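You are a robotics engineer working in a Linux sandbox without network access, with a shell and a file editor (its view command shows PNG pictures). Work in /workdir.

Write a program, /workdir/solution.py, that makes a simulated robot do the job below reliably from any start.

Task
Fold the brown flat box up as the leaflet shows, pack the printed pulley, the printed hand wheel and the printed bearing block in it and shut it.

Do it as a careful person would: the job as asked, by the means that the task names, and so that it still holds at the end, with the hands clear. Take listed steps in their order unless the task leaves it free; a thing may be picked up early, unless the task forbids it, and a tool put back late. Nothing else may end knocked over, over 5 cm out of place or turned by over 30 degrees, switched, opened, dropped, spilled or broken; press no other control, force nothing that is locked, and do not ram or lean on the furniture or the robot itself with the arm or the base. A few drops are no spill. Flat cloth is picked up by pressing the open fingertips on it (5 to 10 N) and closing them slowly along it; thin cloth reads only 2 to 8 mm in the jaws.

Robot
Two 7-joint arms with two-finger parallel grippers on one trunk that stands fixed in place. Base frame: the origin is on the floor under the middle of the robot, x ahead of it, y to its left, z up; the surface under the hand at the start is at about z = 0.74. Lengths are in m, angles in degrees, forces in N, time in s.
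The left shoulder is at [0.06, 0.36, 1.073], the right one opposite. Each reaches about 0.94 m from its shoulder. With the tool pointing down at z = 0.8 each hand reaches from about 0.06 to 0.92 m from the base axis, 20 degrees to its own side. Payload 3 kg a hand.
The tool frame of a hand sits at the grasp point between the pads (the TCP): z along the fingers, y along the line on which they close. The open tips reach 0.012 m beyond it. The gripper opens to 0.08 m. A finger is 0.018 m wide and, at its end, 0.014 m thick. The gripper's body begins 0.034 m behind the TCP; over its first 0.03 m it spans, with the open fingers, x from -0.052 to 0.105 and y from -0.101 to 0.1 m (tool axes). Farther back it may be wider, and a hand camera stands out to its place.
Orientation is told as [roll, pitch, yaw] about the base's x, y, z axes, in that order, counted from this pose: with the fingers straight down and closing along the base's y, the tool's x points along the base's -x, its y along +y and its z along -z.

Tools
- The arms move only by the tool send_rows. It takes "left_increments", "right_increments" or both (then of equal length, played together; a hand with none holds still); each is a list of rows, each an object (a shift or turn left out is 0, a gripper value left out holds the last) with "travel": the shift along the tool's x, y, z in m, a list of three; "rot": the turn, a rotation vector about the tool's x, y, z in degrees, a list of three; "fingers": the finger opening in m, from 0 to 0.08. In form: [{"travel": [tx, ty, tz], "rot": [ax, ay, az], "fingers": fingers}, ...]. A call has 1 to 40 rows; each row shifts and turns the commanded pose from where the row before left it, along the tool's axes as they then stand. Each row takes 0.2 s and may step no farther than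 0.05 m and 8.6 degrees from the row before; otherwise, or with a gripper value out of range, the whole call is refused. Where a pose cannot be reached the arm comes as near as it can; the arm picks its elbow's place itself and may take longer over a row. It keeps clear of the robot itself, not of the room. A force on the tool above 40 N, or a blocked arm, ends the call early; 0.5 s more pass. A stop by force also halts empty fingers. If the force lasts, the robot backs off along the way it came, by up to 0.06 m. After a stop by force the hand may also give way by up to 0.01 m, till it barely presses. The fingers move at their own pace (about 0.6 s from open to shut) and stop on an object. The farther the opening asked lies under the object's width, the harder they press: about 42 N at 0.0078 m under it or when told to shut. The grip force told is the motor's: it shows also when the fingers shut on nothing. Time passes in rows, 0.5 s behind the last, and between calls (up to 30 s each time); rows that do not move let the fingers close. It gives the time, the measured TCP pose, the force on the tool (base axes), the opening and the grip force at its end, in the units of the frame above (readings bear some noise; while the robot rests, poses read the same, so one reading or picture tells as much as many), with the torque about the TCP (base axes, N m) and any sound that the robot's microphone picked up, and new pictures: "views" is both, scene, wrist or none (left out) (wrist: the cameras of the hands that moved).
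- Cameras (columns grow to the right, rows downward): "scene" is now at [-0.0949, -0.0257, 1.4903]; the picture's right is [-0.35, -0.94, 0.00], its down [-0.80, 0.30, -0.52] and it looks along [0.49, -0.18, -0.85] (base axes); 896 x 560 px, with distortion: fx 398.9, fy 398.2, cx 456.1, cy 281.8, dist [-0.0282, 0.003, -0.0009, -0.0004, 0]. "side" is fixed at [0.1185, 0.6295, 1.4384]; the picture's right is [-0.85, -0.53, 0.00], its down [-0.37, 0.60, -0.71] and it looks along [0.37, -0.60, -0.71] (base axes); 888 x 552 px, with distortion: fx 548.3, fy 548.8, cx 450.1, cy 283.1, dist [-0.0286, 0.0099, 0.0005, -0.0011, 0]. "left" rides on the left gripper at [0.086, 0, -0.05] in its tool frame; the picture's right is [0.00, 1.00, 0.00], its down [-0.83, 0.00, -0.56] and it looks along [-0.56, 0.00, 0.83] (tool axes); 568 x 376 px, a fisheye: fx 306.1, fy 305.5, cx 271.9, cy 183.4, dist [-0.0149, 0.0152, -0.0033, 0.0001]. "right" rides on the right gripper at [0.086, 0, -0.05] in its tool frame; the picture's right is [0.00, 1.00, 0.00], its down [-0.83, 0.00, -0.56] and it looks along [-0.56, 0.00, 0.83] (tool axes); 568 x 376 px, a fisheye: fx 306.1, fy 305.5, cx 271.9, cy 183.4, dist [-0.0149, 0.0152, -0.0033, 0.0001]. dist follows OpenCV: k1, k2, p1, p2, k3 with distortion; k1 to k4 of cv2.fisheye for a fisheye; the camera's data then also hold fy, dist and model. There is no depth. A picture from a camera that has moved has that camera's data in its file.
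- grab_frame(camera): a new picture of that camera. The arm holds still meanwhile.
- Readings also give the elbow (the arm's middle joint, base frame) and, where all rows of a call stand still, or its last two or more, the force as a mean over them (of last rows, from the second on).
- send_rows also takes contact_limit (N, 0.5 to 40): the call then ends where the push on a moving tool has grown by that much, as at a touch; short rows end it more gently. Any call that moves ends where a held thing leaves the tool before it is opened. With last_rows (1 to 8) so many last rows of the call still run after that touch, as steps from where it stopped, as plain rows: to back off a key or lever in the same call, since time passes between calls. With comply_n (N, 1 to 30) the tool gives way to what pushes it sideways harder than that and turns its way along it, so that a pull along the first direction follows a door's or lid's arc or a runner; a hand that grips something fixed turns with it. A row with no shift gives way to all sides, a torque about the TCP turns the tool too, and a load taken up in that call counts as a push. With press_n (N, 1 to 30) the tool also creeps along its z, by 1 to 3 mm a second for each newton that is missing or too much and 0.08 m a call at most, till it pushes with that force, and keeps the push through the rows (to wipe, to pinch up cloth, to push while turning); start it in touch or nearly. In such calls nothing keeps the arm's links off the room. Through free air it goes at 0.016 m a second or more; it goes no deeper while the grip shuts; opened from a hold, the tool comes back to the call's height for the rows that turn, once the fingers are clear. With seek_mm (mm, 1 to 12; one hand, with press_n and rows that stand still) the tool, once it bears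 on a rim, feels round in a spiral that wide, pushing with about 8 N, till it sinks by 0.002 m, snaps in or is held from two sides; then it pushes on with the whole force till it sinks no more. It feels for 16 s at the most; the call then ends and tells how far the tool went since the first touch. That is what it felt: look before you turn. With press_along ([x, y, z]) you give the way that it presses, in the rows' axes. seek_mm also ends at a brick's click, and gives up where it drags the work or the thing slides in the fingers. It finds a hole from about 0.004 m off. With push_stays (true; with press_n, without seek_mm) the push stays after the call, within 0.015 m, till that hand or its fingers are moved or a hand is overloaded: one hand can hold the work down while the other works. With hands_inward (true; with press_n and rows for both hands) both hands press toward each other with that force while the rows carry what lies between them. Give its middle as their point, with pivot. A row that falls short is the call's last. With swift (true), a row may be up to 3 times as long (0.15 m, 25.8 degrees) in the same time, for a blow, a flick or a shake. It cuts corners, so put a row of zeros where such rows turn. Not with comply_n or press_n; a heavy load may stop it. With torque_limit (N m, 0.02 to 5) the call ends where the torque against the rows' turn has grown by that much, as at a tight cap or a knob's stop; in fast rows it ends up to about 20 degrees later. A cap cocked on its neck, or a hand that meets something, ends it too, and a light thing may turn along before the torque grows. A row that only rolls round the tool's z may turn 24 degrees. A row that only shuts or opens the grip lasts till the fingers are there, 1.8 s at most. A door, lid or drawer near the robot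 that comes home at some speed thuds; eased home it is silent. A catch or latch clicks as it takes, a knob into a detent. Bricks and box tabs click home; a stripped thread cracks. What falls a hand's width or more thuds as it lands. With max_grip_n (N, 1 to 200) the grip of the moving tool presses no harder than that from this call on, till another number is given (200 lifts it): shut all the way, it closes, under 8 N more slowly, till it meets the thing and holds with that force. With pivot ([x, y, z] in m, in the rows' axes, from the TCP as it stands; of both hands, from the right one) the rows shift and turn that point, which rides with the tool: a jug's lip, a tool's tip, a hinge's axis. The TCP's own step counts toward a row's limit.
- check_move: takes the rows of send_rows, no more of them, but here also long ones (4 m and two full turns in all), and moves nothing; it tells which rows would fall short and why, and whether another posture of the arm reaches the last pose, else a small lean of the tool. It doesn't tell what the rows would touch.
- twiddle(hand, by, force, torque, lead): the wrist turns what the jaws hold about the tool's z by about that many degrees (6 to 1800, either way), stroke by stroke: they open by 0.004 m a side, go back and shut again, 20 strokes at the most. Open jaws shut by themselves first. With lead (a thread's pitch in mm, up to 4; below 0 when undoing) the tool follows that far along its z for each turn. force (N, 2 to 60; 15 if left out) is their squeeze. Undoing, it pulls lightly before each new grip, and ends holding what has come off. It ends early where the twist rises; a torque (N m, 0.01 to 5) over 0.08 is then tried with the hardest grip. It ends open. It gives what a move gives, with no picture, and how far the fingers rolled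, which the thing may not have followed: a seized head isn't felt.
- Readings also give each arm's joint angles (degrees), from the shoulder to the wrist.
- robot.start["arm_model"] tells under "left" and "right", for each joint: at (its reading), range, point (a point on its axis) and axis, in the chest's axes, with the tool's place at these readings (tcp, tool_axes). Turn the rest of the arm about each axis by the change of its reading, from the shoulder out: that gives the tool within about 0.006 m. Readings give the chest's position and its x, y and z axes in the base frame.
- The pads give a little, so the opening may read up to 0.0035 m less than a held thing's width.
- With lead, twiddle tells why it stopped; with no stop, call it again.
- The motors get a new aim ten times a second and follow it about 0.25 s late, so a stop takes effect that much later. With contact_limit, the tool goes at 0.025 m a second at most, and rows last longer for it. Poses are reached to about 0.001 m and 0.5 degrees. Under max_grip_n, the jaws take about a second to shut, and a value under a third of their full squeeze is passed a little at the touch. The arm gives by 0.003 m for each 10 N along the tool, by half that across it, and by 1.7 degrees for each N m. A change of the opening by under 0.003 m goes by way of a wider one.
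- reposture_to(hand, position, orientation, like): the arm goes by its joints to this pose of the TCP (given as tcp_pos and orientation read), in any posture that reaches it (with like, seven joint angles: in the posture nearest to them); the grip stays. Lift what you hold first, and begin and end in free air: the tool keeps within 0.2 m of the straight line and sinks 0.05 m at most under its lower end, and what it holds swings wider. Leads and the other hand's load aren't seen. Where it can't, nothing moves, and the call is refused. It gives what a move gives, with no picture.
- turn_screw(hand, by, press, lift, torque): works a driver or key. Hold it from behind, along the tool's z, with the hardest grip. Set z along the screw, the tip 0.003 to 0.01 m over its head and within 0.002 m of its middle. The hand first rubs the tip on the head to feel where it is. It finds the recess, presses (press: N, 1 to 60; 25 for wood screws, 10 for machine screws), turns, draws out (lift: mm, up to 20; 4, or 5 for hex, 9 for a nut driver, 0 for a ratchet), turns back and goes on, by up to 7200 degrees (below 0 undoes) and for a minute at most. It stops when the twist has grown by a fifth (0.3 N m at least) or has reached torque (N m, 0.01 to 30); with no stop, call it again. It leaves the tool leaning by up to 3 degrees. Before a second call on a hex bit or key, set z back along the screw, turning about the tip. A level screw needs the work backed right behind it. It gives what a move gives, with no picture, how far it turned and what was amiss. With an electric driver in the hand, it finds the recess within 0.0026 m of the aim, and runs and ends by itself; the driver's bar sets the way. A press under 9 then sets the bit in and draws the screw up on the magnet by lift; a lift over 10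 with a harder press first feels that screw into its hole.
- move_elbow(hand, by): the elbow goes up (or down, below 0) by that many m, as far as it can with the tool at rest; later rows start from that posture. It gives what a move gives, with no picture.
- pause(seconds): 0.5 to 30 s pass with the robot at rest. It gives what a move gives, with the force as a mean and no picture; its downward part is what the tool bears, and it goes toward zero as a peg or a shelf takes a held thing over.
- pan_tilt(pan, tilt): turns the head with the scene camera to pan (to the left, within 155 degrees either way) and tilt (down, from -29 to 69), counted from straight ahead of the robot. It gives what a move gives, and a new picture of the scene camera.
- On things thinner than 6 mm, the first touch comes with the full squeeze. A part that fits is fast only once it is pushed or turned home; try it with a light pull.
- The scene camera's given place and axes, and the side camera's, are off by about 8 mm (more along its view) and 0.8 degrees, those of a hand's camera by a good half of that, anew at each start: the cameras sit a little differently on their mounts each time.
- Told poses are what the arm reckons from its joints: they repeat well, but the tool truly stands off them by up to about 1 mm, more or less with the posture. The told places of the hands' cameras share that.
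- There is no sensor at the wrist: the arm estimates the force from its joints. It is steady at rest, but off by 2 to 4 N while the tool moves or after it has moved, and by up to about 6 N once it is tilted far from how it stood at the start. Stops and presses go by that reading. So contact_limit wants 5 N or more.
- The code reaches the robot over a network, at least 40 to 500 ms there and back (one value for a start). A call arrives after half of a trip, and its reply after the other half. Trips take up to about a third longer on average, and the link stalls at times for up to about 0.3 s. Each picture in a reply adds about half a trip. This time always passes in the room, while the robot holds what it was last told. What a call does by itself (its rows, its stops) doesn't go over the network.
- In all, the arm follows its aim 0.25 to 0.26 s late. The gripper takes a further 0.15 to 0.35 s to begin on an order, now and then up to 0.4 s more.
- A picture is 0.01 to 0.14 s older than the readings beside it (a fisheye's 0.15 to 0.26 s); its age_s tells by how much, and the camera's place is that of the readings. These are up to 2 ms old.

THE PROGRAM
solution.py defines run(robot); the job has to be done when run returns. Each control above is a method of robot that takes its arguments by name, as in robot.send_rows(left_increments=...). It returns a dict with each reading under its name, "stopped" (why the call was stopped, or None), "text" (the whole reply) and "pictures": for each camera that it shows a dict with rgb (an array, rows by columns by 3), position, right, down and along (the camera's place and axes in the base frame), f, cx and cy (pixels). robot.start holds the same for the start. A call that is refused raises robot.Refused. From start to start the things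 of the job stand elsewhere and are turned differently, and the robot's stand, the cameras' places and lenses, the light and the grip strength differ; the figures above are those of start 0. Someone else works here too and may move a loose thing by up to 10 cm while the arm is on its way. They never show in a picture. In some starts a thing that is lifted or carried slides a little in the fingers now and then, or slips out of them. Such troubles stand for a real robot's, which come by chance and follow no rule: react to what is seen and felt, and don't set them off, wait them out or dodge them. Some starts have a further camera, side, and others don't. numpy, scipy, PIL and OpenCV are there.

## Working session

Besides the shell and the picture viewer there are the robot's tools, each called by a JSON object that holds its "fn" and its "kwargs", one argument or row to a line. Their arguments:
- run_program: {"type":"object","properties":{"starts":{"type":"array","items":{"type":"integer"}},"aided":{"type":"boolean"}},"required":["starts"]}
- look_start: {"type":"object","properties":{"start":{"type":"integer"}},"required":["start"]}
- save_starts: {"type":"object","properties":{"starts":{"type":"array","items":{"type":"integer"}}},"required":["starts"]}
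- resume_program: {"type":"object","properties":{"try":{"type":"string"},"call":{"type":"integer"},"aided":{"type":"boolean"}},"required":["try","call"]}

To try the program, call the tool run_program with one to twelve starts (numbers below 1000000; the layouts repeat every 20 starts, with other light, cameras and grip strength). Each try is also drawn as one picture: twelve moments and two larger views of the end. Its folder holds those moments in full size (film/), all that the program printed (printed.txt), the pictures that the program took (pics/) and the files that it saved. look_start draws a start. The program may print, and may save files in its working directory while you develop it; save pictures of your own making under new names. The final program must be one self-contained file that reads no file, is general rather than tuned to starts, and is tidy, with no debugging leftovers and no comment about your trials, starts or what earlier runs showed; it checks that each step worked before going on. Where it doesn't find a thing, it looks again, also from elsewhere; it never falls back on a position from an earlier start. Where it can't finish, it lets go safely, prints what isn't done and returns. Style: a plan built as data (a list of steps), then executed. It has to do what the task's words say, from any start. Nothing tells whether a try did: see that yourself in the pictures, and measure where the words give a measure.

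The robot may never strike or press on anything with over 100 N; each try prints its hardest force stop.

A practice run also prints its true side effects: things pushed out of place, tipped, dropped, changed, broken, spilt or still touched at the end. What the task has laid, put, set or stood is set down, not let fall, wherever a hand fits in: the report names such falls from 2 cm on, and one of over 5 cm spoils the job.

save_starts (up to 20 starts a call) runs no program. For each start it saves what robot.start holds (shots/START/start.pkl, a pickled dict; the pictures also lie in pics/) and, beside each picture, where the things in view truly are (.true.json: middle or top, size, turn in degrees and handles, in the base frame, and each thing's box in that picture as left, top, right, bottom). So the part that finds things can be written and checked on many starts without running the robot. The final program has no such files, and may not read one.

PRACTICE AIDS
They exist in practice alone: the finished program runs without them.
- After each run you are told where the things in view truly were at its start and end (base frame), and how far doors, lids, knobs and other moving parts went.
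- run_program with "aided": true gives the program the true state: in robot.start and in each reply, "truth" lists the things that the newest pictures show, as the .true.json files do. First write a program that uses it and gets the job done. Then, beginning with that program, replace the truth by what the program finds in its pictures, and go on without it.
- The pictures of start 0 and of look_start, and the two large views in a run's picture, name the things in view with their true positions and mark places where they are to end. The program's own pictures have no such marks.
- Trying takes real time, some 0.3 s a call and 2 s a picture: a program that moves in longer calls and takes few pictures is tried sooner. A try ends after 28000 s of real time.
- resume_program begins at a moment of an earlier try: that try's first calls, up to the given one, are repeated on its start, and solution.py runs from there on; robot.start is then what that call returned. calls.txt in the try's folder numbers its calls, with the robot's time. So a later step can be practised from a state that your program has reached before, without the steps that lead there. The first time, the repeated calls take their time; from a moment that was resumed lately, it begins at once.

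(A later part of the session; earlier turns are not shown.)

```bash
cd /workdir && cat dev/steps.py
```

```text
# ---------------------------------------------------------------- the hands, in the box's frame

CLEAR = 0.13                # finger ends at this height pass over the walls
REST = {'left': pose(0.55, 0.5, 0.96, -90), 'right': pose(0.55, -0.3, 0.96, 90)}
POSTURE = {'left': [-16, 1, 0, 133, 0, 46, -106], 'right': [7, -1, 0, 136, 0, 45, -83]}
AWAY = {'left': 1, 'right': -1}
OTHER = {'left': 'right', 'right': 'left'}


class Panel:
    """A flat panel as one finger works on it: `crease` is the point of its crease in line with the finger."""

    def __init__(self, crease, outward, length, yaw, face=FINGER_Y):
        self.crease, self.outward = np.array(crease, float), np.array(outward, float)
        self.length, self.yaw, self.face = length, yaw, face

    def finger(self, out, up, lean=(0, 0)):
        """The hand with its foremost lower edge so far out from the crease and so high."""
        p = pose(*(self.crease + self.outward * (out + self.face)), up, self.yaw, lean)
        return raised(p, corner_drop(p))


class Hands:
    """Moves and touches that the steps are made of."""

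    def __init__(self, robot):
        self.robot, self.arms, self.box = robot, Arms(robot), Frame(0, 0, 0)

    def at(self, hand):
        return self.box.into(self.arms.aim[hand])

    def reached(self, hand):
        return self.box.into(self.arms.measured(hand))

    def felt(self, hand):
        force = self.arms.force(hand)
        return np.r_[force[:2] @ turn2(self.box.yaw), force[2]]

    def go(self, step=0.04, turn=8.0, options=None, **ways):
        """Moves hands along poses; tells whether a touch that was asked for ended the move."""
        ways, options = {hand: [self.box.out(p) for p in poses] for hand, poses in ways.items()}, options or {}
        stopped = self.arms.move(ways, step, turn, **options)
        for _ in range(3):
            if stopped and 'left the tool' in stopped:
                stopped = self.arms.move({hand: poses[-1:] for hand, poses in ways.items()}, step, turn, **options)
        if 'out of reach' in self.arms.last['text'] or stopped and ('contact_limit' not in options or '40 N' in stopped):
            raise Trouble(f'a move was cut short: {stopped or "out of reach"}')
        return bool(stopped)

    def over(self, hand, goal, height=CLEAR):
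        """The way up, across and down to a pose."""
        now, top = self.at(hand), max(height, goal[2])
        return [changed(now, z=max(now[2], top)), changed(goal, z=top), goal]

    def easy_yaw(self, hand, yaw):
        """Of a yaw and its opposite, the one nearer to the middle of the wrist's range, as the arm stands."""
        middle = self.at(hand)[3] - AWAY[hand] * (self.arms.joints(hand)[6] + 45)
        return middle + (yaw - middle + 90) % 180 - 90

    def rest(self, *hands):
        """Takes hands up and out of the way, and their arms back to the usual posture."""
        ways = {hand: [changed(self.at(hand), z=max(CLEAR, self.at(hand)[2])), self.box.into(REST[hand])]
                for hand in hands if np.abs(self.arms.aim[hand] - REST[hand]).max() > 1e-6}
        if ways:
            self.go(**ways)
        for hand in ways:
            if np.abs(self.arms.joints(hand) - POSTURE[hand]).max() > 12:
                self.arms.reposture(hand, REST[hand], POSTURE[hand])

    def let_go(self):
        """Sets down what a hand carries, opens what grips, and draws both hands up."""
        for hand in HANDS:
            self.arms.settle(hand)
            gripping = self.arms.width(hand) - self.at(hand)[6] > 0.0012
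            if gripping and self.arms.width(hand) > 0.03:
                self.arms.move({hand: [self.box.out(changed(self.at(hand), z=0.01))]}, contact_limit=7)
            if gripping:
                self.arms.move({hand: [changed(self.arms.aim[hand], jaws=min(0.08, self.arms.width(hand) + 0.045))]},
                               max_grip_n=200)
        self.arms.move({hand: [raised(self.arms.aim[hand], np.clip(0.2 - self.at(hand)[2], 0.01, 0.13))] for hand in HANDS}, step=0.015)

    def loaded(self, hand, p, force):
        """Where to aim so that the hand stands at p while this force acts on it."""
        R = turn2(self.box.yaw)
        give = self.arms.give(hand, np.r_[R @ force[:2], force[2]])
        return p - np.r_[give[:2] @ R, give[2], 0, 0, 0, 0]

    def pin(self, hand, spot, drag=(0, 0), newtons=26, level=CARD, hover=0.002):
        """Presses the card on the table and keeps on pressing; drags on it against the other hand's push."""
        want = np.r_[-np.array(drag, float), newtons]
        self.arms.settle(hand)
        self.go(**{hand: [changed(spot, z=level + corner_drop(spot) + hover)]}, step=0.02)
        idle, touch = self.felt(hand), changed(spot, z=level + 0.5 * corner_drop(spot))
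        way = [touch, self.loaded(hand, touch, 0.8 * want)]
        for _ in range(4):
            self.go(**{hand: way}, step=0.004)
            lack = want - (self.felt(hand) - idle)
            if np.abs(lack).max() < 3:
                return
            way = [self.loaded(hand, way[-1], np.clip(lack, -9, 9))]
        if abs(lack[2]) > 7:
            raise Trouble('the card could not be held down')

    def feel_floor(self, hand, panel):
        """A height just clear of the table, from a light touch on the flat panel."""
        spot = panel.finger(panel.length - 0.012, 0)
        self.go(**{hand: [changed(spot, z=CARD + 0.003)]}, step=0.015)
        self.arms.settle(hand)
        for depth in (0.0015, 0.003, 0.0045):
            self.go(**{hand: [changed(spot, z=CARD - depth)]}, step=0.0015)
            top = self.reached(hand)[2]
            if top - (CARD - depth) > 0.0012:
                self.go(**{hand: [changed(spot, z=0.008)]})
                return top - CARD + 0.0005
        raise Trouble('no card under the fingers')

    def feel_rim(self, hand, panel, floor):
        """Comes down beside a panel and in until it touches; tells how far out its rim is."""
        outside = panel.length + 0.005
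        self.go(**{hand: [panel.finger(outside, np.clip(self.at(hand)[2], 0.008, 0.04)), panel.finger(outside, floor + 0.0015)]},
                step=0.015)
        self.arms.settle(hand)
        self.go(**{hand: [panel.finger(outside, floor)]}, step=0.001)
        idle = self.felt(hand)
        for out in panel.length - np.arange(0, 0.0121, 0.002):
            self.go(**{hand: [panel.finger(out, floor)]}, step=0.0015)
            lag = (self.reached(hand) - self.at(hand))[:2] @ panel.outward
            if lag / 0.0004 + (self.felt(hand) - idle)[:2] @ panel.outward > 5.5:
                return out + lag
        raise Trouble('the rim of a panel was not felt')

    def bears(self, hand, outward):
        """Whether the hand is held back from moving inward."""
        lag = (self.reached(hand) - self.at(hand))[:2] @ outward
        return lag / 0.0004 + self.felt(hand)[:2] @ outward > 6

    def lift_panel(self, hand, panel, floor, top=34, bite=11, hold=0):
        """Lifts a flat panel by friction on its rim, so that it keeps a small angle; tells how far off its rim lay."""
        for _ in range(4):
            shift = self.feel_rim(hand, panel, floor) - panel.length
            way = []
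            for a in np.linspace(0, top, 7):
                p = panel.finger(shift + panel.length * cosd(a), floor + panel.length * sind(a))
                way.append(self.loaded(hand, p, np.r_[panel.outward * bite, -0.25 * bite * (a > 0)]))
            self.go(**{hand: way}, step=0.0025)
            held = self.bears(hand, panel.outward)
            if held and hold:
                self.arms.pause(hold)
            self.go(**{hand: [panel.finger(panel.length + 0.008, panel.length * sind(top))]}, step=0.015)
            if held:
                return shift
        raise Trouble('a panel could not be lifted')

    def sweep_panel(self, hand, panel, floor, top, reach, lean=(0, 0), start=10, hold=6):
        """Pushes a lifted panel over and holds it there until the crease has set."""
        L = panel.length
        shift = self.feel_rim(hand, panel, floor) - L * cosd(start) if start < 20 else 0
        if abs(shift) > 0.008:
            raise Trouble('a panel is not where it was')
        way = []
        for a in np.linspace(start, top, int((top - start) / 10) + 2):
            if a < 90:
                out, up = L * cosd(a) + CARD / 2 * sind(a), np.clip(L * sind(a) - 0.008, floor + 0.001, reach)
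                if start >= 20:
                    up = min(up, np.interp(a, [55, 88], [0.012, reach]))
                force = np.r_[panel.outward * np.interp(a, [20, 60], [10, 6]), np.interp(a, [20, 70], [-2, 0])]
            else:
                out, up = reach * cosd(a) + CARD / 2 * sind(a), CARD / 2 + reach * sind(a) - CARD / 2 * cosd(a)
                force = 0.2 / reach * np.r_[panel.outward * sind(a), -cosd(a)]
            p = panel.finger(shift + out, up, np.array(lean) * np.interp(out, [0.01, 0.035], [1, 0]))
            way.append((a, self.loaded(hand, p, force)))
        self.go(**{hand: [p for a, p in way]}, step=0.007)
        self.arms.pause(hold)
        self.go(**{hand: [p for a, p in way[::-1] if a >= 70] + [panel.finger(L + 0.008, reach + 0.005)]}, step=0.015)

    def start_panel(self, hand, panel, top, reach, lean=(0, 0), hold=2):
        """Folds a panel that lies flat."""
        self.go(**{hand: [panel.finger(panel.length + 0.006, 0.04)]})
        floor = self.feel_floor(hand, panel)
        self.lift_panel(hand, panel, floor)
        self.sweep_panel(hand, panel, floor, top, reach, lean, hold=hold)

    def finish_panel(self, hand, panel, top, reach, lean):
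        """Folds on a panel that stands up a little."""
        self.go(**{hand: [panel.finger(panel.length + 0.008, 0.04), panel.finger(panel.length + 0.008, 0.01)]})
        self.sweep_panel(hand, panel, 0.004, top, reach, lean, start=25)


# ---------------------------------------------------------------- looking

HEAD_AIMS = ((8, 52), (25, 45), (-15, 52))
VIEW_HEIGHT, VIEW_LEAN, VIEW_REACH = 0.18, 22, 0.68


class Eyes(Hands):
    """Keeps the box's place and the angles of its panels up to date."""

    def __init__(self, robot):
        super().__init__(robot)
        self.angles, self.mounts = {}, {camera: np.zeros(6) for camera in MOUNT_SPREAD}
        self.scene = self.table = None

    def picture(self, camera):
        around = (0.5, 0.1)
        if camera != 'scene':
            around = self.arms.aim[camera][:2]
            self.arms.pause(0.5)
        return Picture(camera, self.robot.grab_frame(camera=camera)['pictures'][camera], self.mounts, around)

    def view(self, target, yaw=0):
        """A picture from the right hand's camera, looking down on a place on the table from as near as it reaches."""
        ahead = turn2(yaw) @ (1, 0)
        tips = target + 0.027 * ahead
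        wrist = tips + 0.11 * ahead - SHOULDER['right']
        back = wrist * min(0, VIEW_REACH / np.linalg.norm(wrist) - 1)
        goal = pose(*(tips + 0.45 * back), TABLE_Z + VIEW_HEIGHT, yaw, VIEW_LEAN * ahead + 110 * back, 0.08)
        self.go(right=self.over('right', self.box.into(goal)))
        return self.picture('right')

    def expect_unmoved(self):
        """Raises if card shows where the last look had bare table."""
        fresh = self.picture('scene').card() * self.scene.bare()
        if cv2.morphologyEx(fresh, cv2.MORPH_OPEN, np.ones((2, 2), np.uint8)).sum() > 80:
            raise Trouble('the box has been moved')

    def approach(self, **goals):
        """Brings hands over their work, and makes sure that the box is still under them."""
        self.go(**{hand: self.over(hand, goal) for hand, goal in goals.items()})
        self.expect_unmoved()

    def survey(self):
        """Finds the flat box, and corrects the cameras' mounts by its outline."""
        self.rest(*HANDS)
        for pan, tilt in HEAD_AIMS:
            self.arms.last = self.robot.pan_tilt(pan=pan, tilt=tilt)
            self.scene = self.picture('scene')
            box, _, share = fit_box([self.scene], search_box(self.scene, {}), {}, {}, True, (0.03, 0.02, 0.012, 0.006, 0.003))
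            if share > 0.5:
                break
        else:
            raise Trouble('the flat box was not found')
        pictures = [self.scene] + [self.view(box.point((0, 0.04)), yaw) for yaw in (180, 90, 0)]
        self.rest('right')
        self.expect_unmoved()
        self.box, _, share = fit_box(pictures, box, {}, {}, True)
        if share < 0.5:
            raise Trouble('the pictures of the box do not agree')
        self.table = Table(self.scene, self.box, {})

    def found(self):
        return self.table is not None

    def look(self, shapes=({},), at=0.0):
        """Looks at the box anew. `shapes` are the angles that the last step may have left, the likeliest first.

        The hand's camera takes a closer look at this place along the box, unless that is None."""
        self.rest(*HANDS)
        self.scene = self.picture('scene')
        pictures, box = [self.scene], self.box
        for searched in (False, True):
            shape = best_shape(pictures, box, self.angles, shapes)
            if searched:
                box = search_box(self.scene, {**self.angles, **shape})
            box, _, share = fit_box(pictures, box, {**self.angles, **shape}, {}, searches=(0.03, 0.02, 0.012, 0.006))
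            if share > 0.5:
                break
        if at is not None:
            pictures.append(self.view(box.point((0, at))))
            self.rest('right')
        shape = best_shape(pictures, box, self.angles, shapes)
        loose = {**{name: 3 for name, angle in self.angles.items() if angle}, **{name: 12 for name in shape}}
        box, angles, share = fit_box(pictures, box, {**self.angles, **shape}, loose, searches=(0.012, 0.006, 0.003, 0.003))
        if share < 0.5:
            raise Trouble('the box was not recognised')
        self.box, self.angles = box, angles
        self.table = Table(self.scene, box, angles)

    def stands(self, name, least):
        """Looks whether a panel stays folded up by this angle."""
        self.look([{name: a} for a in sorted(range(0, 111, 10), key=lambda a: abs(a - least - 10))],
                  at=np.mean(PANELS[name][3], axis=0)[1])
        return self.angles[name] >= least


# ---------------------------------------------------------------- the steps

# Where the box is best laid for a stretch of the work, between which bounds the arms can do that work, and which
# rectangles (x, y to x, y in the box's frame) want free table.
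Stage = namedtuple('Stage', 'best low high room')
STAGES = {'walls': Stage((0.46, 0.12), (0.36, 0.02), (0.5, 0.28), [(-0.075, -0.15, 0.24, 0.2), (-0.075, -0.2, 0.09, 0.31)]),
          'wings': Stage((0.47, -0.07), (0.36, -0.09), (0.49, 0.0), [(-0.075, 0.15, 0.23, 0.36), (-0.075, -0.13, 0.11, 0.15)]),
          'lid': Stage((0.47, -0.07), (0.42, -0.09), (0.49, 0.0), [(-0.075, -0.19, 0.14, 0.4)])}
LID_REACH = FLAP_Y - END_Y
< truncated lines 296-367 >
...x * sy * a, (sx * (90 - side), 0), jaws)

        start = max(0, self.angles.get(f'{where} {end} ear', 0))
        self.approach(**{hand: grip(start, 0.03, 0.05)})
        self.pin(OTHER[hand], hold, newtons=24)
        self.arms.settle(hand)
        self.go(**{hand: [grip(start, 0.03)]}, step=0.02)
        self.grip_card(hand, grip(start, 0.001))
        self.go(**{hand: [grip(a, 0.001) for a in np.linspace(start, top, 20)[1:]]}, turn=8.2)
        self.arms.pause(5)
        self.go(**{hand: [grip(a, 0.001) for a in np.linspace(top, 92, 9)[1:]]})
        self.go(**{hand: [grip(92, 0.025)]})
        self.go(**{hand: [grip(92, 0.025, 0.055)]}, step=0.02)

    def fold_front(self):
        """Raises the front wall and rolls its inner half over the ears, down to the floor.

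        The left hand presses on the back ears, which stands the sides upright and brings the front ears down."""
        def roller(y, z, lean=0, jaws=0.0):
            """The hand with the lower edge of its inner pad at y, z."""
            return pose(0, y - jaws / 2 * cosd(lean), z - jaws / 2 * sind(lean), 0, (0, -lean), jaws)

        def pusher(a):
            """The hand under the rim while the front wall rises to this angle."""
            r, lean = shift + np.interp(a, [0, 20, 45, 60, 100], [0.105, 0.101, 0.095, 0.092, 0.089]), np.interp(a, [30, 90], [0, 25])
            return roller(-END_Y - r * cosd(a) - FINGER_Y * cosd(lean), floor + r * sind(a) - FINGER_Y * sind(lean), lean, 0.024 * (a > 65))

        hold, front = pose(0, SIDE_Y + 0.001, 0.08, -90, jaws=0.08), Panel((0, -END_Y), (0, -1), FRONT_L, 0)
        self.approach(left=hold, right=front.finger(FRONT_L - 0.012, 0.06))
        self.pin('left', hold, newtons=22, level=EAR_TOP - 0.001, hover=0.016)
        floor = self.feel_floor('right', front)
        shift = self.lift_panel('right', front, floor, top=28, hold=3)
        self.go(right=[front.finger(FRONT_L + 0.005, 0.01), front.finger(FRONT_L + 0.005, floor + 0.0015)], step=0.015)
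        self.arms.settle('right')
        self.go(right=[front.finger(FRONT_L + 0.004, floor), pusher(0)], step=0.0015)
        for angles in ((5, 10, 15, 20, 25, 30, 40, 50), (60, 70), (80, 90, 100)):
            self.go(right=[pusher(a) for a in angles], step=0.005)
        self.go(left=[self.loaded('left', changed(hold, z=EAR_TOP + 0.001), np.array([0, 0, 10]))], step=0.003)
        for y, z in ((-0.077, 0.074), (-0.0705, 0.067), (-0.078, 0.062), (-0.076, 0.055), (-0.0745, 0.049)):
            self.go(right=[roller(y, z, 25, 0.024)], step=0.004)
        for spot in ((-0.0625, 0.047, 25, 0.036), (-0.06, 0.038, 12, 0.036), (-0.0586, 0.026, 0, 0.036), (-0.067, 0.017, 0, 0.027),
                     (-0.0726, 0.012, 0, 0.022), (-0.0895, 0.012, 0, 0)):
            self.go(right=[roller(*spot)], step=0.004)
        self.rest('left')
        pinch = self.at('right')
        self.go(right=[pinch], options={'max_grip_n': 6})
        if not 0.007 < self.arms.width('right') < 0.012:
            raise Trouble('the front wall is not doubled between the jaws')
        self.go(right=[changed(pinch, z=0.002)], step=0.002)
        self.go(right=[pinch], step=0.004)
        self.go(right=[changed(pinch, jaws=0.05)], options={'max_grip_n': 200})
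        self.go(right=[changed(pinch, z=0.1, jaws=0.05)], step=0.02)
        self.latch_front()

    def latch_front(self):
        """Presses on the wall's top, so that its tabs click into the floor."""
        top = pose(0, -0.088, 0.1, 90)
        self.go(right=[top, changed(top, z=0.06)], step=0.02)
        self.go(right=[changed(top, z=0.045)], step=0.002)
        self.arms.pause(2)
        self.go(right=[changed(top, z=0.07)], step=0.01)

    def front_locked(self):
        rolled = [{'front': f, 'top': t, 'inner': i} for t, i in ((90, 90), (50, 40), (0, 0)) for f in range(90, -1, -10)]
        self.look(rolled, at=-0.07)
        return self.angles['front'] > 82 and self.angles['top'] + self.angles['inner'] > 160 and self.arms.clicks >= 2

    def holds(self, name, gap=-0.02):
        """Whether a part lies in the box, this far from its walls."""
        place = self.table.parts.get(name)
        return bool(place) and (np.abs(self.box.local(place.point(outline_of(PARTS[name])))) < (0.085 - gap, 0.084 - gap)).all()

    def locate(self, name):
        """A part's place: from the scene camera or else from the hand's, which looks round the box for it."""
        if name in self.table.parts:
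            return self.table.parts[name]
        for spot in ((0, 0), (0.12, -0.25), (-0.06, -0.25), (0.2, 0), (0, 0.25)):
            target = self.box.point(spot)
            place = find_part(self.view(target), PARTS[name], Grid(target - 0.25, target + 0.25, 0.002))
            if place:
                return place
        raise Trouble(f'the {name} was not found')

    def grip_for(self, name, place):
        """A grip across a part with room for the fingers; close to the shoulder the wrist leans away from it."""
        part, inside = PARTS[name], np.abs(self.box.local(place.xy)).max() < SIDE_X
        jaws = min(0.08, part.width + (0.014 if inside else 0.028))
        fingers = np.array([(x, s * y) for x in (-FINGER_X, FINGER_X) for y in (jaws / 2, jaws / 2 + FINGER_Y) for s in (-1, 1)])

        def merit(yaw):
            points = Frame(*place.xy, self.box.yaw + yaw).point(fingers)
            walls = (np.abs(self.box.local(points)) - (0.087, 0.089)).max(axis=1) * (-1 if inside else 1)
            room = min(self.table.gap(points, name), walls.min() - 0.004, 0.012)
            return room + 0.01 * ROOM.read(self.table.top, points).mean() - 0.00005 * abs(yaw)

        yaws = range(-60, 121, 15) if part.length == part.width else [(place.yaw - self.box.yaw + 60) % 180 - 60]
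        yaw, radial = max(yaws, key=merit), self.box.local(place.xy) - self.box.local(SHOULDER['right'])
        ahead = turn2(yaw) @ (1, 0)
        lean = np.interp(np.linalg.norm(radial), [0.28, 0.35], [13, 0]) * (ahead @ radial > 0)
        return pose(*self.box.local(place.xy), GRIP_Z + CARD * inside, yaw, lean * ahead, jaws)

    def spot_for(self, name):
        """A part's own place in the box, or the nearest one that is free for it and the fingers."""
        part = PARTS[name]
        points = np.vstack([outline_of(part), [(x, s * (part.width / 2 + 0.02)) for x in (-FINGER_X, FINGER_X) for s in (-1, 1)]])

        def merit(xy):
            room = min(self.table.gap(self.box.point(xy + points), name), 0.08 - np.abs(xy + points).max(), 0.004)
            return room - 0.02 * np.linalg.norm(xy - part.place)

        return max(Grid((-0.05, -0.05), (0.051, 0.051), 0.004).xy.reshape(-1, 2), key=merit)

    def pack(self, name):
        part, place = PARTS[name], self.locate(name)
        for _ in range(4):
            grip = self.grip_for(name, place)
            self.go(right=self.over('right', changed(grip, z=0.062), 0.1))
            seen = find_part(self.picture('right'), part, Grid(place.xy - 0.15, place.xy + 0.15, 0.001))
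            if not seen:
                raise Trouble(f'the {name} is gone from under the hand')
            moved, place = np.linalg.norm(seen.xy - place.xy), seen
            if moved < 0.015:
                break
        else:
            raise Trouble(f'the {name} does not lie still')
        grip = self.grip_for(name, place)
        self.go(right=[changed(grip, z=0.062), changed(grip, z=0.032)], step=0.02)
        if self.go(right=[grip], step=0.005, options={'contact_limit': 8}):
            raise Trouble(f'the fingers met something beside the {name}')
        down = pose(*self.spot_for(name), GRIP_Z + CARD - 0.0005, 0, (np.hypot(*grip[4:6]), 0))
        for way in ([changed(grip, jaws=0)], self.over('right', changed(down, z=0.07), 0.078), [changed(down, z=0.036)]):
            self.go(right=way, step=0.025)
            if abs(self.arms.width('right') - part.width) > 0.008:
                raise Trouble(f'the {name} is not in the jaws')
        self.go(right=[down], step=0.004, options={'contact_limit': 7})
        opened = changed(self.at('right'), jaws=self.arms.width('right') + 0.012)
        self.go(right=[opened])
        self.go(right=[changed(opened, z=0.09)], step=0.025)

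    def packed(self, name):
        self.look(at=None)
        if self.holds(name):
            place = find_part(self.view(self.box.xy), PARTS[name], Grid(self.box.xy - 0.12, self.box.xy + 0.12, 0.001))
            self.table.parts[name] = place or self.table.parts[name]
        return self.holds(name, 0.005)

    def fold_far_wing(self):
        hold, wing = pose(-0.018, 0.205, 0.03, 90, (-18, -8)), Panel((WING_X, 0.276), (1, 0), WING_L, -90)
        self.approach(right=hold, left=changed(wing.finger(WING_L + 0.006, 0.1), y=0.33))
        self.pin('right', hold, (5, 0))
        if self.angles.get('far wing', 0) < 25:
            self.start_panel('left', wing, 156, 0.034, (0, 14), hold=6)
        else:
            self.finish_panel('left', wing, 160, 0.034, (0, 14))

    def fold_near_wing(self):
        near, wide = pose(0.014, 0.285, 0.03, 0, (14, 18)), pose(0.03, 0.302, 0.03, 0, (14, 18))
        wing, flat = Panel((-WING_X, 0.212), (-1, 0), WING_L, 90), self.angles.get('near wing', 0) < 25
        self.approach(left=near if flat else wide, right=changed(wing.finger(WING_L + 0.006, 0.1), y=0.18))
        if flat:
            self.pin('left', near, (-5, 0))
            self.start_panel('right', wing, 68, 0.03)
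            self.go(left=[changed(near, z=0.015), changed(wide, z=0.015)], step=0.015)
        self.pin('left', wide, (-3, 0), 28)
        self.finish_panel('right', wing, 162, 0.035, (0, -18))

    def fold_flap(self):
        """Folds the flap only so far that it keeps some spring, with which it holds the lid shut."""
        hold = pose(0.025, 0.207, 0.03, 90, (0, -5))
        lifted, pushed = Panel((-0.028, FLAP_Y), (0, 1), FLAP_L, 0), Panel((0, FLAP_Y), (0, 1), FLAP_L, -90, FINGER_X)
        flat = self.angles.get('flap', 0) < 25
        start = (lifted if flat else pushed).finger(FLAP_L + 0.008, 0.06)
        self.approach(right=hold, left=start)
        self.pin('right', hold, (0, 4))
        if flat:
            floor = self.feel_floor('left', lifted)
            self.lift_panel('left', lifted, floor)
            self.go(left=[changed(start, y=start[1] + 0.02, z=0.1), pushed.finger(FLAP_L + 0.02, 0.1), pushed.finger(FLAP_L + 0.008, 0.03)])
            self.sweep_panel('left', pushed, floor + 0.001, 114, 0.032, (0, 20))
        else:
            self.finish_panel('left', pushed, 116, 0.032, (0, 20))

    def shut(self):
        self.raise_lid()
        self.lean_lid()
        self.tuck_flap()

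    def raise_lid(self):
        """With the box held down by its front wall, takes the flap and swings the back wall up until it keeps an angle."""
        def grip(a, jaws, up=0.022):
            lean = 90 - self.angles['flap'] - 0.72 * a
            return pose(0, END_Y + LID_REACH * cosd(a) + up * sind(lean), CARD / 2 + LID_REACH * sind(a) + up * cosd(lean), 0,
                        (0, lean), jaws)

        hold = pose(0, -0.081, WALL + 0.003, 90, (0, -35))
        hold = raised(hold, 0.5 * corner_drop(hold))
        self.approach(right=raised(hold, 0.02), left=grip(0, 0.036, 0.065))
        self.arms.settle('right')
        self.go(right=[hold, self.loaded('right', hold, np.array([0, 0, 14]))], step=0.004)
        self.arms.settle('left')
        self.go(left=[grip(0, 0.036)], step=0.02)
        self.grip_card('left', grip(0, 0))
        self.go(left=[grip(a, 0) for a in np.linspace(0, 72, 13)[1:]], step=0.015)
        self.arms.pause(3)
        self.go(left=[grip(a, 0) for a in np.linspace(72, 26, 5)[1:]], step=0.025)
        self.go(left=[grip(26, 0.036)])
        self.go(left=[grip(26, 0.036, 0.065)])

    def lean_lid(self):
        """Pushes the lid from behind until the back wall stands and the lid leans over the box."""
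        def pusher(y, z, lean, jaws):
            """The hand with the lower outer edge of its foremost finger at y, z."""
            span = FINGER_Y + jaws / 2
            return pose(0, y + span * cosd(lean), z - span * sind(lean), 0, (0, lean), jaws)

        def swing(a, jaws):
            return pusher(END_Y + LID_REACH * cosd(a), LID_REACH * sind(a) - np.interp(a, [50, 90], [0.008, 0.03]),
                          np.interp(a, [40, 90], [32, 42]), jaws)

        behind = pusher(END_Y + LID_REACH + 0.01, 0.06, 32, 0)
        self.go(left=[changed(behind, z=self.at('left')[2]), behind])
        self.go(left=[swing(a, 0) for a in (18, 24, 30, 36, 43, 50, 60)], step=0.012)
        self.go(left=[swing(60, jaws) for jaws in np.arange(0.01, 0.081, 0.01)] + [swing(a, 0.08) for a in (70, 80, 90)], step=0.012)
        self.go(left=[pusher(END_Y - r * cosd(a) + CARD / 2 * sind(a), WALL + r * sind(a) + CARD / 2 * cosd(a), 44, 0.08)
                      for a, r in ((80, 0.13), (70, 0.115), (60, 0.1), (50, 0.09), (45, 0.085))], step=0.008)
        self.go(left=[astride(40)], step=0.005)

    def tuck_flap(self):
        """Lowers the lid while the other hand pushes the flap in behind the front wall."""
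        def tucker(y, z=0.065):
            return pose(0, y - FINGER_X * cosd(18), z - FINGER_X * sind(18), 90, (0, -18))

        def lower(angles, newtons):
            self.go(left=[self.loaded('left', astride(a), np.array([0, 0.5, newtons])) for a in angles], step=0.003, turn=1.2)

        now = self.at('right')
        self.go(right=[raised(now, 0.012), changed(now, y=-0.15, z=0.07), tucker(-0.135, 0.04)], step=0.02)
        self.arms.settle('right')
        lower((30, 24, 19), 3)
        self.go(right=[tucker(-0.115, 0.04), tucker(-END_Y - CARD / 2, 0.04)], step=0.004)
        self.go(right=[tucker(-0.108, 0.04), tucker(-0.112), tucker(-0.078)], step=0.004)
        lower((16, 12), 5)
        self.go(right=[tucker(-0.12)], step=0.01)
        lower((8, 4, 0, -2), 6)
        self.arms.pause(6)
        self.go(left=[raised(self.at('left'), 0.012)], step=0.002)
        self.go(left=[raised(self.at('left'), 0.08)], step=0.015)

    def is_shut(self):
        self.look([{'back': 90, 'lid': a, 'flap': 90} for a in (90, 85, 80, 70, 60, 45, 30, 15)]
                  + [{'back': b, 'lid': a} for b in range(80, -1, -10) for a in (60, 45, 30, 15, 0)], at=None)
        return self.angles['back'] > 80 and self.angles['back'] + self.angles['lid'] > 176


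def astride(a, low=0.04):
    """The open hand with one finger behind the back wall and the other on the lid, which stands open by this angle."""
    back = np.array([END_Y + CARD / 2, low])
    hinge = np.array([END_Y + CARD / 2 * sind(a), WALL + CARD / 2 * cosd(a)])
    along = np.array([-cosd(a), sind(a)])
    ahead = (back - hinge) @ along
    front = hinge + along * (ahead + np.sqrt(0.08 ** 2 - (back - hinge) @ (back - hinge) + ahead ** 2))
    return pose(0, *(back + front) / 2, 0, (0, np.degrees(np.arctan2(front[1] - back[1], back[0] - front[0]))), 0.08)
```

```bash
cd /workdir && cat dev/plan.py dev/dbg.py dev/show.sh
```

```text
# ---------------------------------------------------------------- the plan

# A step's action and its check are each a method of the job, followed by its arguments.
Step = namedtuple('Step', 'name action check')
PLAN = [
    Step('find the flat box', (Job.survey,), (Job.found,)),
    Step('fold the near side up', (Job.fold_side, 'near'), (Job.stands, 'near side', 73)),
    Step('make room for the walls', (Job.slide, 'walls'), (Job.in_place, 'walls')),
    Step('fold the far side up', (Job.fold_side, 'far'), (Job.stands, 'far side', 73)),
    *[Step(f'fold the {where} {end} ear in', (Job.fold_ear, where, end), (Job.stands, f'{where} {end} ear', 72))
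      for end in ALONG for where in ACROSS],
    Step('roll the front wall over and lock it', (Job.fold_front,), (Job.front_locked,)),
    *[Step(f'pack the {name}', (Job.pack, name), (Job.packed, name)) for name in PARTS],
    Step('make room for the wings', (Job.slide, 'wings'), (Job.in_place, 'wings')),
    Step('fold the far wing in', (Job.fold_far_wing,), (Job.stands, 'far wing', 83)),
    Step('fold the near wing in', (Job.fold_near_wing,), (Job.stands, 'near wing', 83)),
    Step('make room for the lid', (Job.slide, 'lid'), (Job.in_place, 'lid')),
    Step('fold the flap in', (Job.fold_flap,), (Job.stands, 'flap', 52)),
    Step('raise the back wall and shut the lid', (Job.shut,), (Job.is_shut,)),
]
ATTEMPTS = 4


def attempt(job, step, task):
    """Runs a step's action or check; after a trouble the hands let go."""
    method, *arguments = task
    try:
        return method(job, *arguments)
    except (Trouble, job.robot.Refused) as trouble:
        print(f'{step.name}: {trouble}')
        job.let_go()


def run(robot):
    job = Job(robot)
    for number, step in enumerate(PLAN):
        for _ in range(ATTEMPTS):
            attempt(job, step, step.action)
            if attempt(job, step, step.check):
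                break
        else:
            job.let_go()
            print('Not done:', '; '.join(left.name for left in PLAN[number:]))
            return
    print('The box is folded, packed and shut.')

# ---- development add-on
import pickle, json, sys
LOG=open('log.txt','a'); ST=open('state.jsonl','a'); TXT=open('text.txt','a')
def log(*a): print(*a,file=LOG,flush=True)
def f4(v): return '['+' '.join('%.1f'%(x*1000) for x in v)+']'
def f1(v): return '['+' '.join('%.0f'%x for x in v)+']'
SHORT={'right side':'Rs','left side':'Ls','right back ear':'Rbe','left back ear':'Lbe','right front ear':'Rfe','left front ear':'Lfe','front wall':'fw','wall top':'top','inner wall':'in','back wall':'bw','lid':'lid','lid flap':'flap','right lid wing':'Rw','left lid wing':'Lw'}
MINE={'far side':'Rs','near side':'Ls','far back ear':'Rbe','near back ear':'Lbe','far front ear':'Rfe','near front ear':'Lfe','front':'fw','top':'top','inner':'in','back':'bw','lid':'lid','flap':'flap','far wing':'Rw','near wing':'Lw'}
class Truth:
    def __init__(s): s.ang={}; s.things={}; s.shown={}; s.n=0; s.calls=globals().get('CALL0',0); s.job=None; s.pics=[]; s.share=0
    def take(s,r):
        for t in r.get('truth') or []:
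            n=t['name']; s.things[n]=t
            if n.startswith('brown flat box ') and 'now' in t: s.ang[SHORT[n[15:]]]=t['now']
    def news(s,fr):
        A=dict(s.ang)
        if 'brown flat box' in s.things:
            b=s.things['brown flat box']; A['box']='%s y%.0f t%s'%(f1(np.r_[fr.local(b['centre'][:2]),b['centre'][2]-.741]*1000),b['yaw']-fr.yaw,b['tilt'])
        out=[]
        for k,v in sorted(A.items()):
            o=s.shown.get(k,0.0)
            if (v!=o) if k=='box' else abs(v-o)>0.7: out.append('%s=%s'%(k,v if k=='box' else '%.0f'%v)); s.shown[k]=v
        return ' '.join(out)
T=Truth()
class Spy:
    def __init__(s,r): s._r=r; s.start=r.start; s.Refused=r.Refused; T.take(r.start)
    def __getattr__(s,k):
        f=getattr(s._r,k)
        def g(**kw):
            r=f(**kw); T.calls+=1; T.take(r); print('--',T.calls,k,'\n'+r['text'],file=TXT,flush=True)
            return r
        return g
def report(arms,fr,hands,tag=''):
    known=('clock','left_','right_','chest','head','left joints','right joints','stops so far','the force on the tool changed by as much')
    extra=[l[:130] for l in arms.last['text'].split('\n') if l and not l.startswith(known)]
    s=''
    for h in hands:
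        m=fr.into(arms.measured(h)); e=m-fr.into(arms.aim[h]); F=arms.force(h); F=np.r_[F[:2]@turn2(fr.yaw),F[2]]
        s+=' %s%s e%s F%s'%(h[0].upper(),f4(m[:3]),f4(e[:3]),f1(F))+(' w%.1f'%(m[6]*1000) if m[6]>0.001 else '')+(' rot%s'%f1(e[3:6]) if abs(e[3:6]).max()>1.5 else '')
    log('  c%d t%.0f'%(T.calls,arms.last['clock']),tag+s,'STOP' if arms.last['stopped'] else '',*extra,'|',T.news(fr))
_move=Arms.move
def move(self,ways,*a,**k):
    r=_move(self,ways,*a,**k); f=sys._getframe(1)
    while f.f_code.co_name in('go','approach','lower'): f=f.f_back
    report(self,T.job.box,ways,f.f_code.co_name); return r
Arms.move=move
_picture=Eyes.picture
def picture(self,camera):
    p=_picture(self,camera); name='v%03d_%s'%(T.calls,camera); T.pics.append(name)
    cv2.imwrite(name+'.png',p.data['rgb'][...,::-1])
    pickle.dump(({k:v for k,v in p.data.items() if k!='rgb'},T.things,T.ang,{k:v.copy() for k,v in self.mounts.items()},[*self.box.xy,self.box.yaw],self.angles),open(name+'.pkl','wb')); return p
Eyes.picture=picture
_fit=fit_box
def fit_box(*a,**k):
    r=_fit(*a,**k); T.share=r[2]; return r
def state(job,number):
    print(json.dumps(dict(call=T.calls,number=number,box=[*job.box.xy,job.box.yaw],angles=job.angles,mounts={k:v.tolist() for k,v in job.mounts.items()},aim={k:v.tolist() for k,v in job.arms.aim.items()},clicks=job.arms.clicks)),file=ST,flush=True)
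_attempt=attempt
def attempt(job,step,task):
    if task is step.action: state(job,ALL.index(step)); log('>c%d t%.0f'%(T.calls,job.arms.last['clock']),step.name); T.pics=[]
    r=_attempt(job,step,task)
    if task is step.check:
        b=T.things.get('brown flat box'); o='(%.3f %.3f %.0f)'%(*job.box.xy,job.box.yaw)
        if b: o+=' err%s %.1f'%(f1(job.box.local(b['centre'][:2])*1000),b['yaw']-job.box.yaw)
        focus=[MINE[k] for k in task[1:2] if k in MINE]
        o+=' '+' '.join('%s=%.0f/%.0f'%(MINE[k],v,T.ang.get(MINE[k],-99)) for k,v in job.angles.items() if MINE[k] in focus or abs(v-T.ang.get(MINE[k],v))>5 or not b)
        if 'pack' in step.name:
            t=T.things.get('printed '+task[1]); p=job.table.parts.get(task[1]); o+=' part %s true %s'%(p and f1(job.box.local(p.xy)*1000),t and f1(np.r_[job.box.local(t['centre'][:2]),t['centre'][2]-.74]*1000))
        log('<','ok' if r else 'FAIL',step.name,'sh%.2f'%T.share,o)
    return r
_print=print
def print(*a,**k):
    if 'file' not in k: log('!',*a)
    _print(*a,**k)
_init=Eyes.__init__
def init(self,robot):
    _init(self,robot); T.job=self
    if 'STATE' in globals():
        self.box=Frame(*STATE['box']); self.angles=STATE['angles']; self.mounts.update({k:np.array(v) for k,v in STATE['mounts'].items()})
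        self.arms.aim={k:np.array(v) for k,v in STATE['aim'].items()}; self.arms.clicks=STATE['clicks']
        self.scene=self.picture('scene'); self.table=Table(self.scene,self.box,self.angles)
Eyes.__init__=init
ALL=list(PLAN); _run=run
def run(robot):
    PLAN[:]=ALL[globals().get('STATE',{}).get('number',0):globals().get('UNTIL',99)]
    _run(Spy(robot))
#!/bin/bash
# show.sh RUN... : step summary ; show.sh -v RUN FROM TO : all moves between two calls
cd /workdir
if [ "$1" = -v ]; then awk -v a=$3 -v b=$4 '/^ *>?c[0-9]+/{n=$1; gsub(/[^0-9]/,"",n)} n+0>=a&&n+0<=b' runs/$2_*/log.txt | cut -c1-${W:-200}; exit; fi
for r in "$@"; do d=$(ls -d runs/${r}_*); echo "== $d"; awk '/^>/{c=$1; next} /^</{$1=c; print; next} /^!/{print; next} /heard: [^c]|STOP/{print}' $d/log.txt | sed 's/fold the //; s/ sh\([01]\)/ \1/' | cut -c1-${W:-150}; grep -A12 Traceback $d/printed.txt | tail -6; done
```

{"fn": "resume_program", "kwargs": {
  "try": "044_start2",
  "call": 181,
  "aided": true
}}

```text
start 2: the program ran to its end; ended at 520 s after 119 calls; force stops 3, the hardest at 54 N; side effects: none; picture: runs/045_start2/film.png
truly, at the start (base frame, m): brown flat box middle [0.466, 0.125, 0.741], turned 25.0 degrees; printed pulley middle [0.415, -0.152, 0.75], turned 15.0 degrees; brown flat box inside top [0.465, 0.127, 0.743], turned 25.0 degrees; printed hand wheel middle [0.559, -0.13, 0.75], turned 149.0 degrees; printed bearing block middle [0.698, -0.115, 0.75], turned -3.0 degrees; brown flat box right side middle [0.568, 0.172, 0.741], turned to -0.0 degrees (shut 90.0, open 0.0); brown flat box right back ear middle [0.519, 0.278, 0.741], turned to 0.0 degrees (shut 90.0, open 0.0); brown flat box back wall middle [0.417, 0.232, 0.741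], turned to -0.0 degrees (shut 90.0, open 0.0); brown flat box right front ear middle [0.616, 0.065, 0.741], turned to -0.0 degrees (shut 90.0, open 0.0); brown flat box front wall middle [0.514, 0.018, 0.741], turned to -0.0 degrees (shut 90.0, open 0.0); cloth tray middle [0.6, -0.36, 0.76], turned -90.0 degrees; brown flat box right lid wing middle [0.462, 0.379, 0.741], turned to 0.0 degrees (shut 90.0, open 0.0); brown flat box wall top middle [0.526, -0.008, 0.741], turned to -0.0 degrees (shut 90.0, open 0.0); brown flat box left side middle [0.364, 0.078, 0.741], turned to 0.0 degrees (shut 90.0, open 0.0); brown flat box lid middle [0.37, 0.334, 0.741], turned to -0.0 degrees (shut 90.0, open 0.0); brown flat box left back ear middle [0.315, 0.185, 0.741], turned to 0.0 degrees (shut 90.0, open 0.0)
truly, at the end (base frame, m): brown flat box middle [0.45, 0.214, 0.742], turned 6.0 degrees; printed pulley middle [0.415, -0.152, 0.75], turned 15.0 degrees; brown flat box inside top [0.45, 0.216, 0.743], turned 6.0 degrees; printed hand wheel middle [0.559, -0.13, 0.75], turned 149.0 degrees; printed bearing block middle [0.698, -0.115, 0.75], turned -3.0 degrees; brown flat box right lid wing middle [0.528, 0.456, 0.742], turned to 0.2 degrees (shut 90.0, open 0.0); cloth tray middle [0.6, -0.36, 0.76], turned -90.0 degrees; brown flat box lid middle [0.427, 0.442, 0.741], turned to 0.0 degrees (shut 90.0, open 0.0); brown flat box lid flap middle [0.415, 0.549, 0.742], turned to 0.2 degrees (shut 90.0, open 0.0); brown flat box right back ear middle [0.505, 0.309, 0.773], turned to 88.9 degrees (shut 90.0, open 0.0); brown flat box back wall middle [0.438, 0.331, 0.741], turned to -0.0 degrees (shut 90.0, open 0.0); brown flat box left lid wing middle [0.325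, 0.435, 0.742], turned to 0.0 degrees (shut 90.0, open 0.0); brown flat box left back ear middle [0.376, 0.296, 0.773], turned to 87.9 degrees (shut 90.0, open 0.0); brown flat box right side middle [0.542, 0.223, 0.766], turned to 76.6 degrees (shut 90.0, open 0.0); box leaflet middle [0.841, 0.249, 0.873], turned -107.0 degrees; brown flat box left side middle [0.358, 0.204, 0.766], turned to 75.8 degrees (shut 90.0, open 0.0)
truly, parts that move: brown flat box right side turns from 90 (shut) to 0 (open) degrees: -0 at the start, -0 to 131.4 on the way, 76.6 at the end; brown flat box right back ear turns from 90 (shut) to 0 (open) degrees: 0 at the start, -0.3 to 152 on the way, 88.9 at the end; brown flat box back wall turns from 90 (shut) to 0 (open) degrees: -0 at the start, -0.3 to 0.9 on the way, -0 at the end; brown flat box right front ear turns from 90 (shut) to 0 (open) degrees: -0 at the start, -0.4 to 151 on the way, 87.6 at the end; brown flat box front wall turns from 90 (shut) to 0 (open) degrees: -0 at the start, -0.3 to 95 on the way, 12.5 at the end; brown flat box right lid wing turns from 90 (shut) to 0 (open) degrees: 0 at the start, 0 to 0.2 on the way, 0.2 at the end; brown flat box wall top turns from 90 (shut) to 0 (open) degrees: -0 at the start, -0.6 to 93.7 on the way, 49.6 at the end; brown flat box left side turns from 90 (shut) to 0 (open) degrees: 0 at the start, 0 to 79.7 on the way, 75.8 at the end
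roll the front wall over and lock it: a move was cut short: stopped in row 2 (right hand): the force on the tool passed its limit at 54 N (the readings are from after the stop); the commanded pose is now the measured one
roll the front wall over and lock it: the rim of a panel was not felt
roll the front wall over and lock it: a move was cut short: stopped in row 3 (right hand): the force on the tool passed its limit at 40 N (the readings are from after the stop); the commanded pose is now the measured one
roll the front wall over and lock it: a move was cut short: stopped in row 4 (right hand): the force on the tool passed its limit at 40 N (the readings are from after the stop); the commanded pose is now the measured one
Not done: roll the front wall over and lock it; pack the pulley; pack the hand wheel; pack the bearing block; make room for the wings; fold the far wing in; fold the near wing in; make room for the lid; fold the flap in; raise the back wall and shut the lid
```

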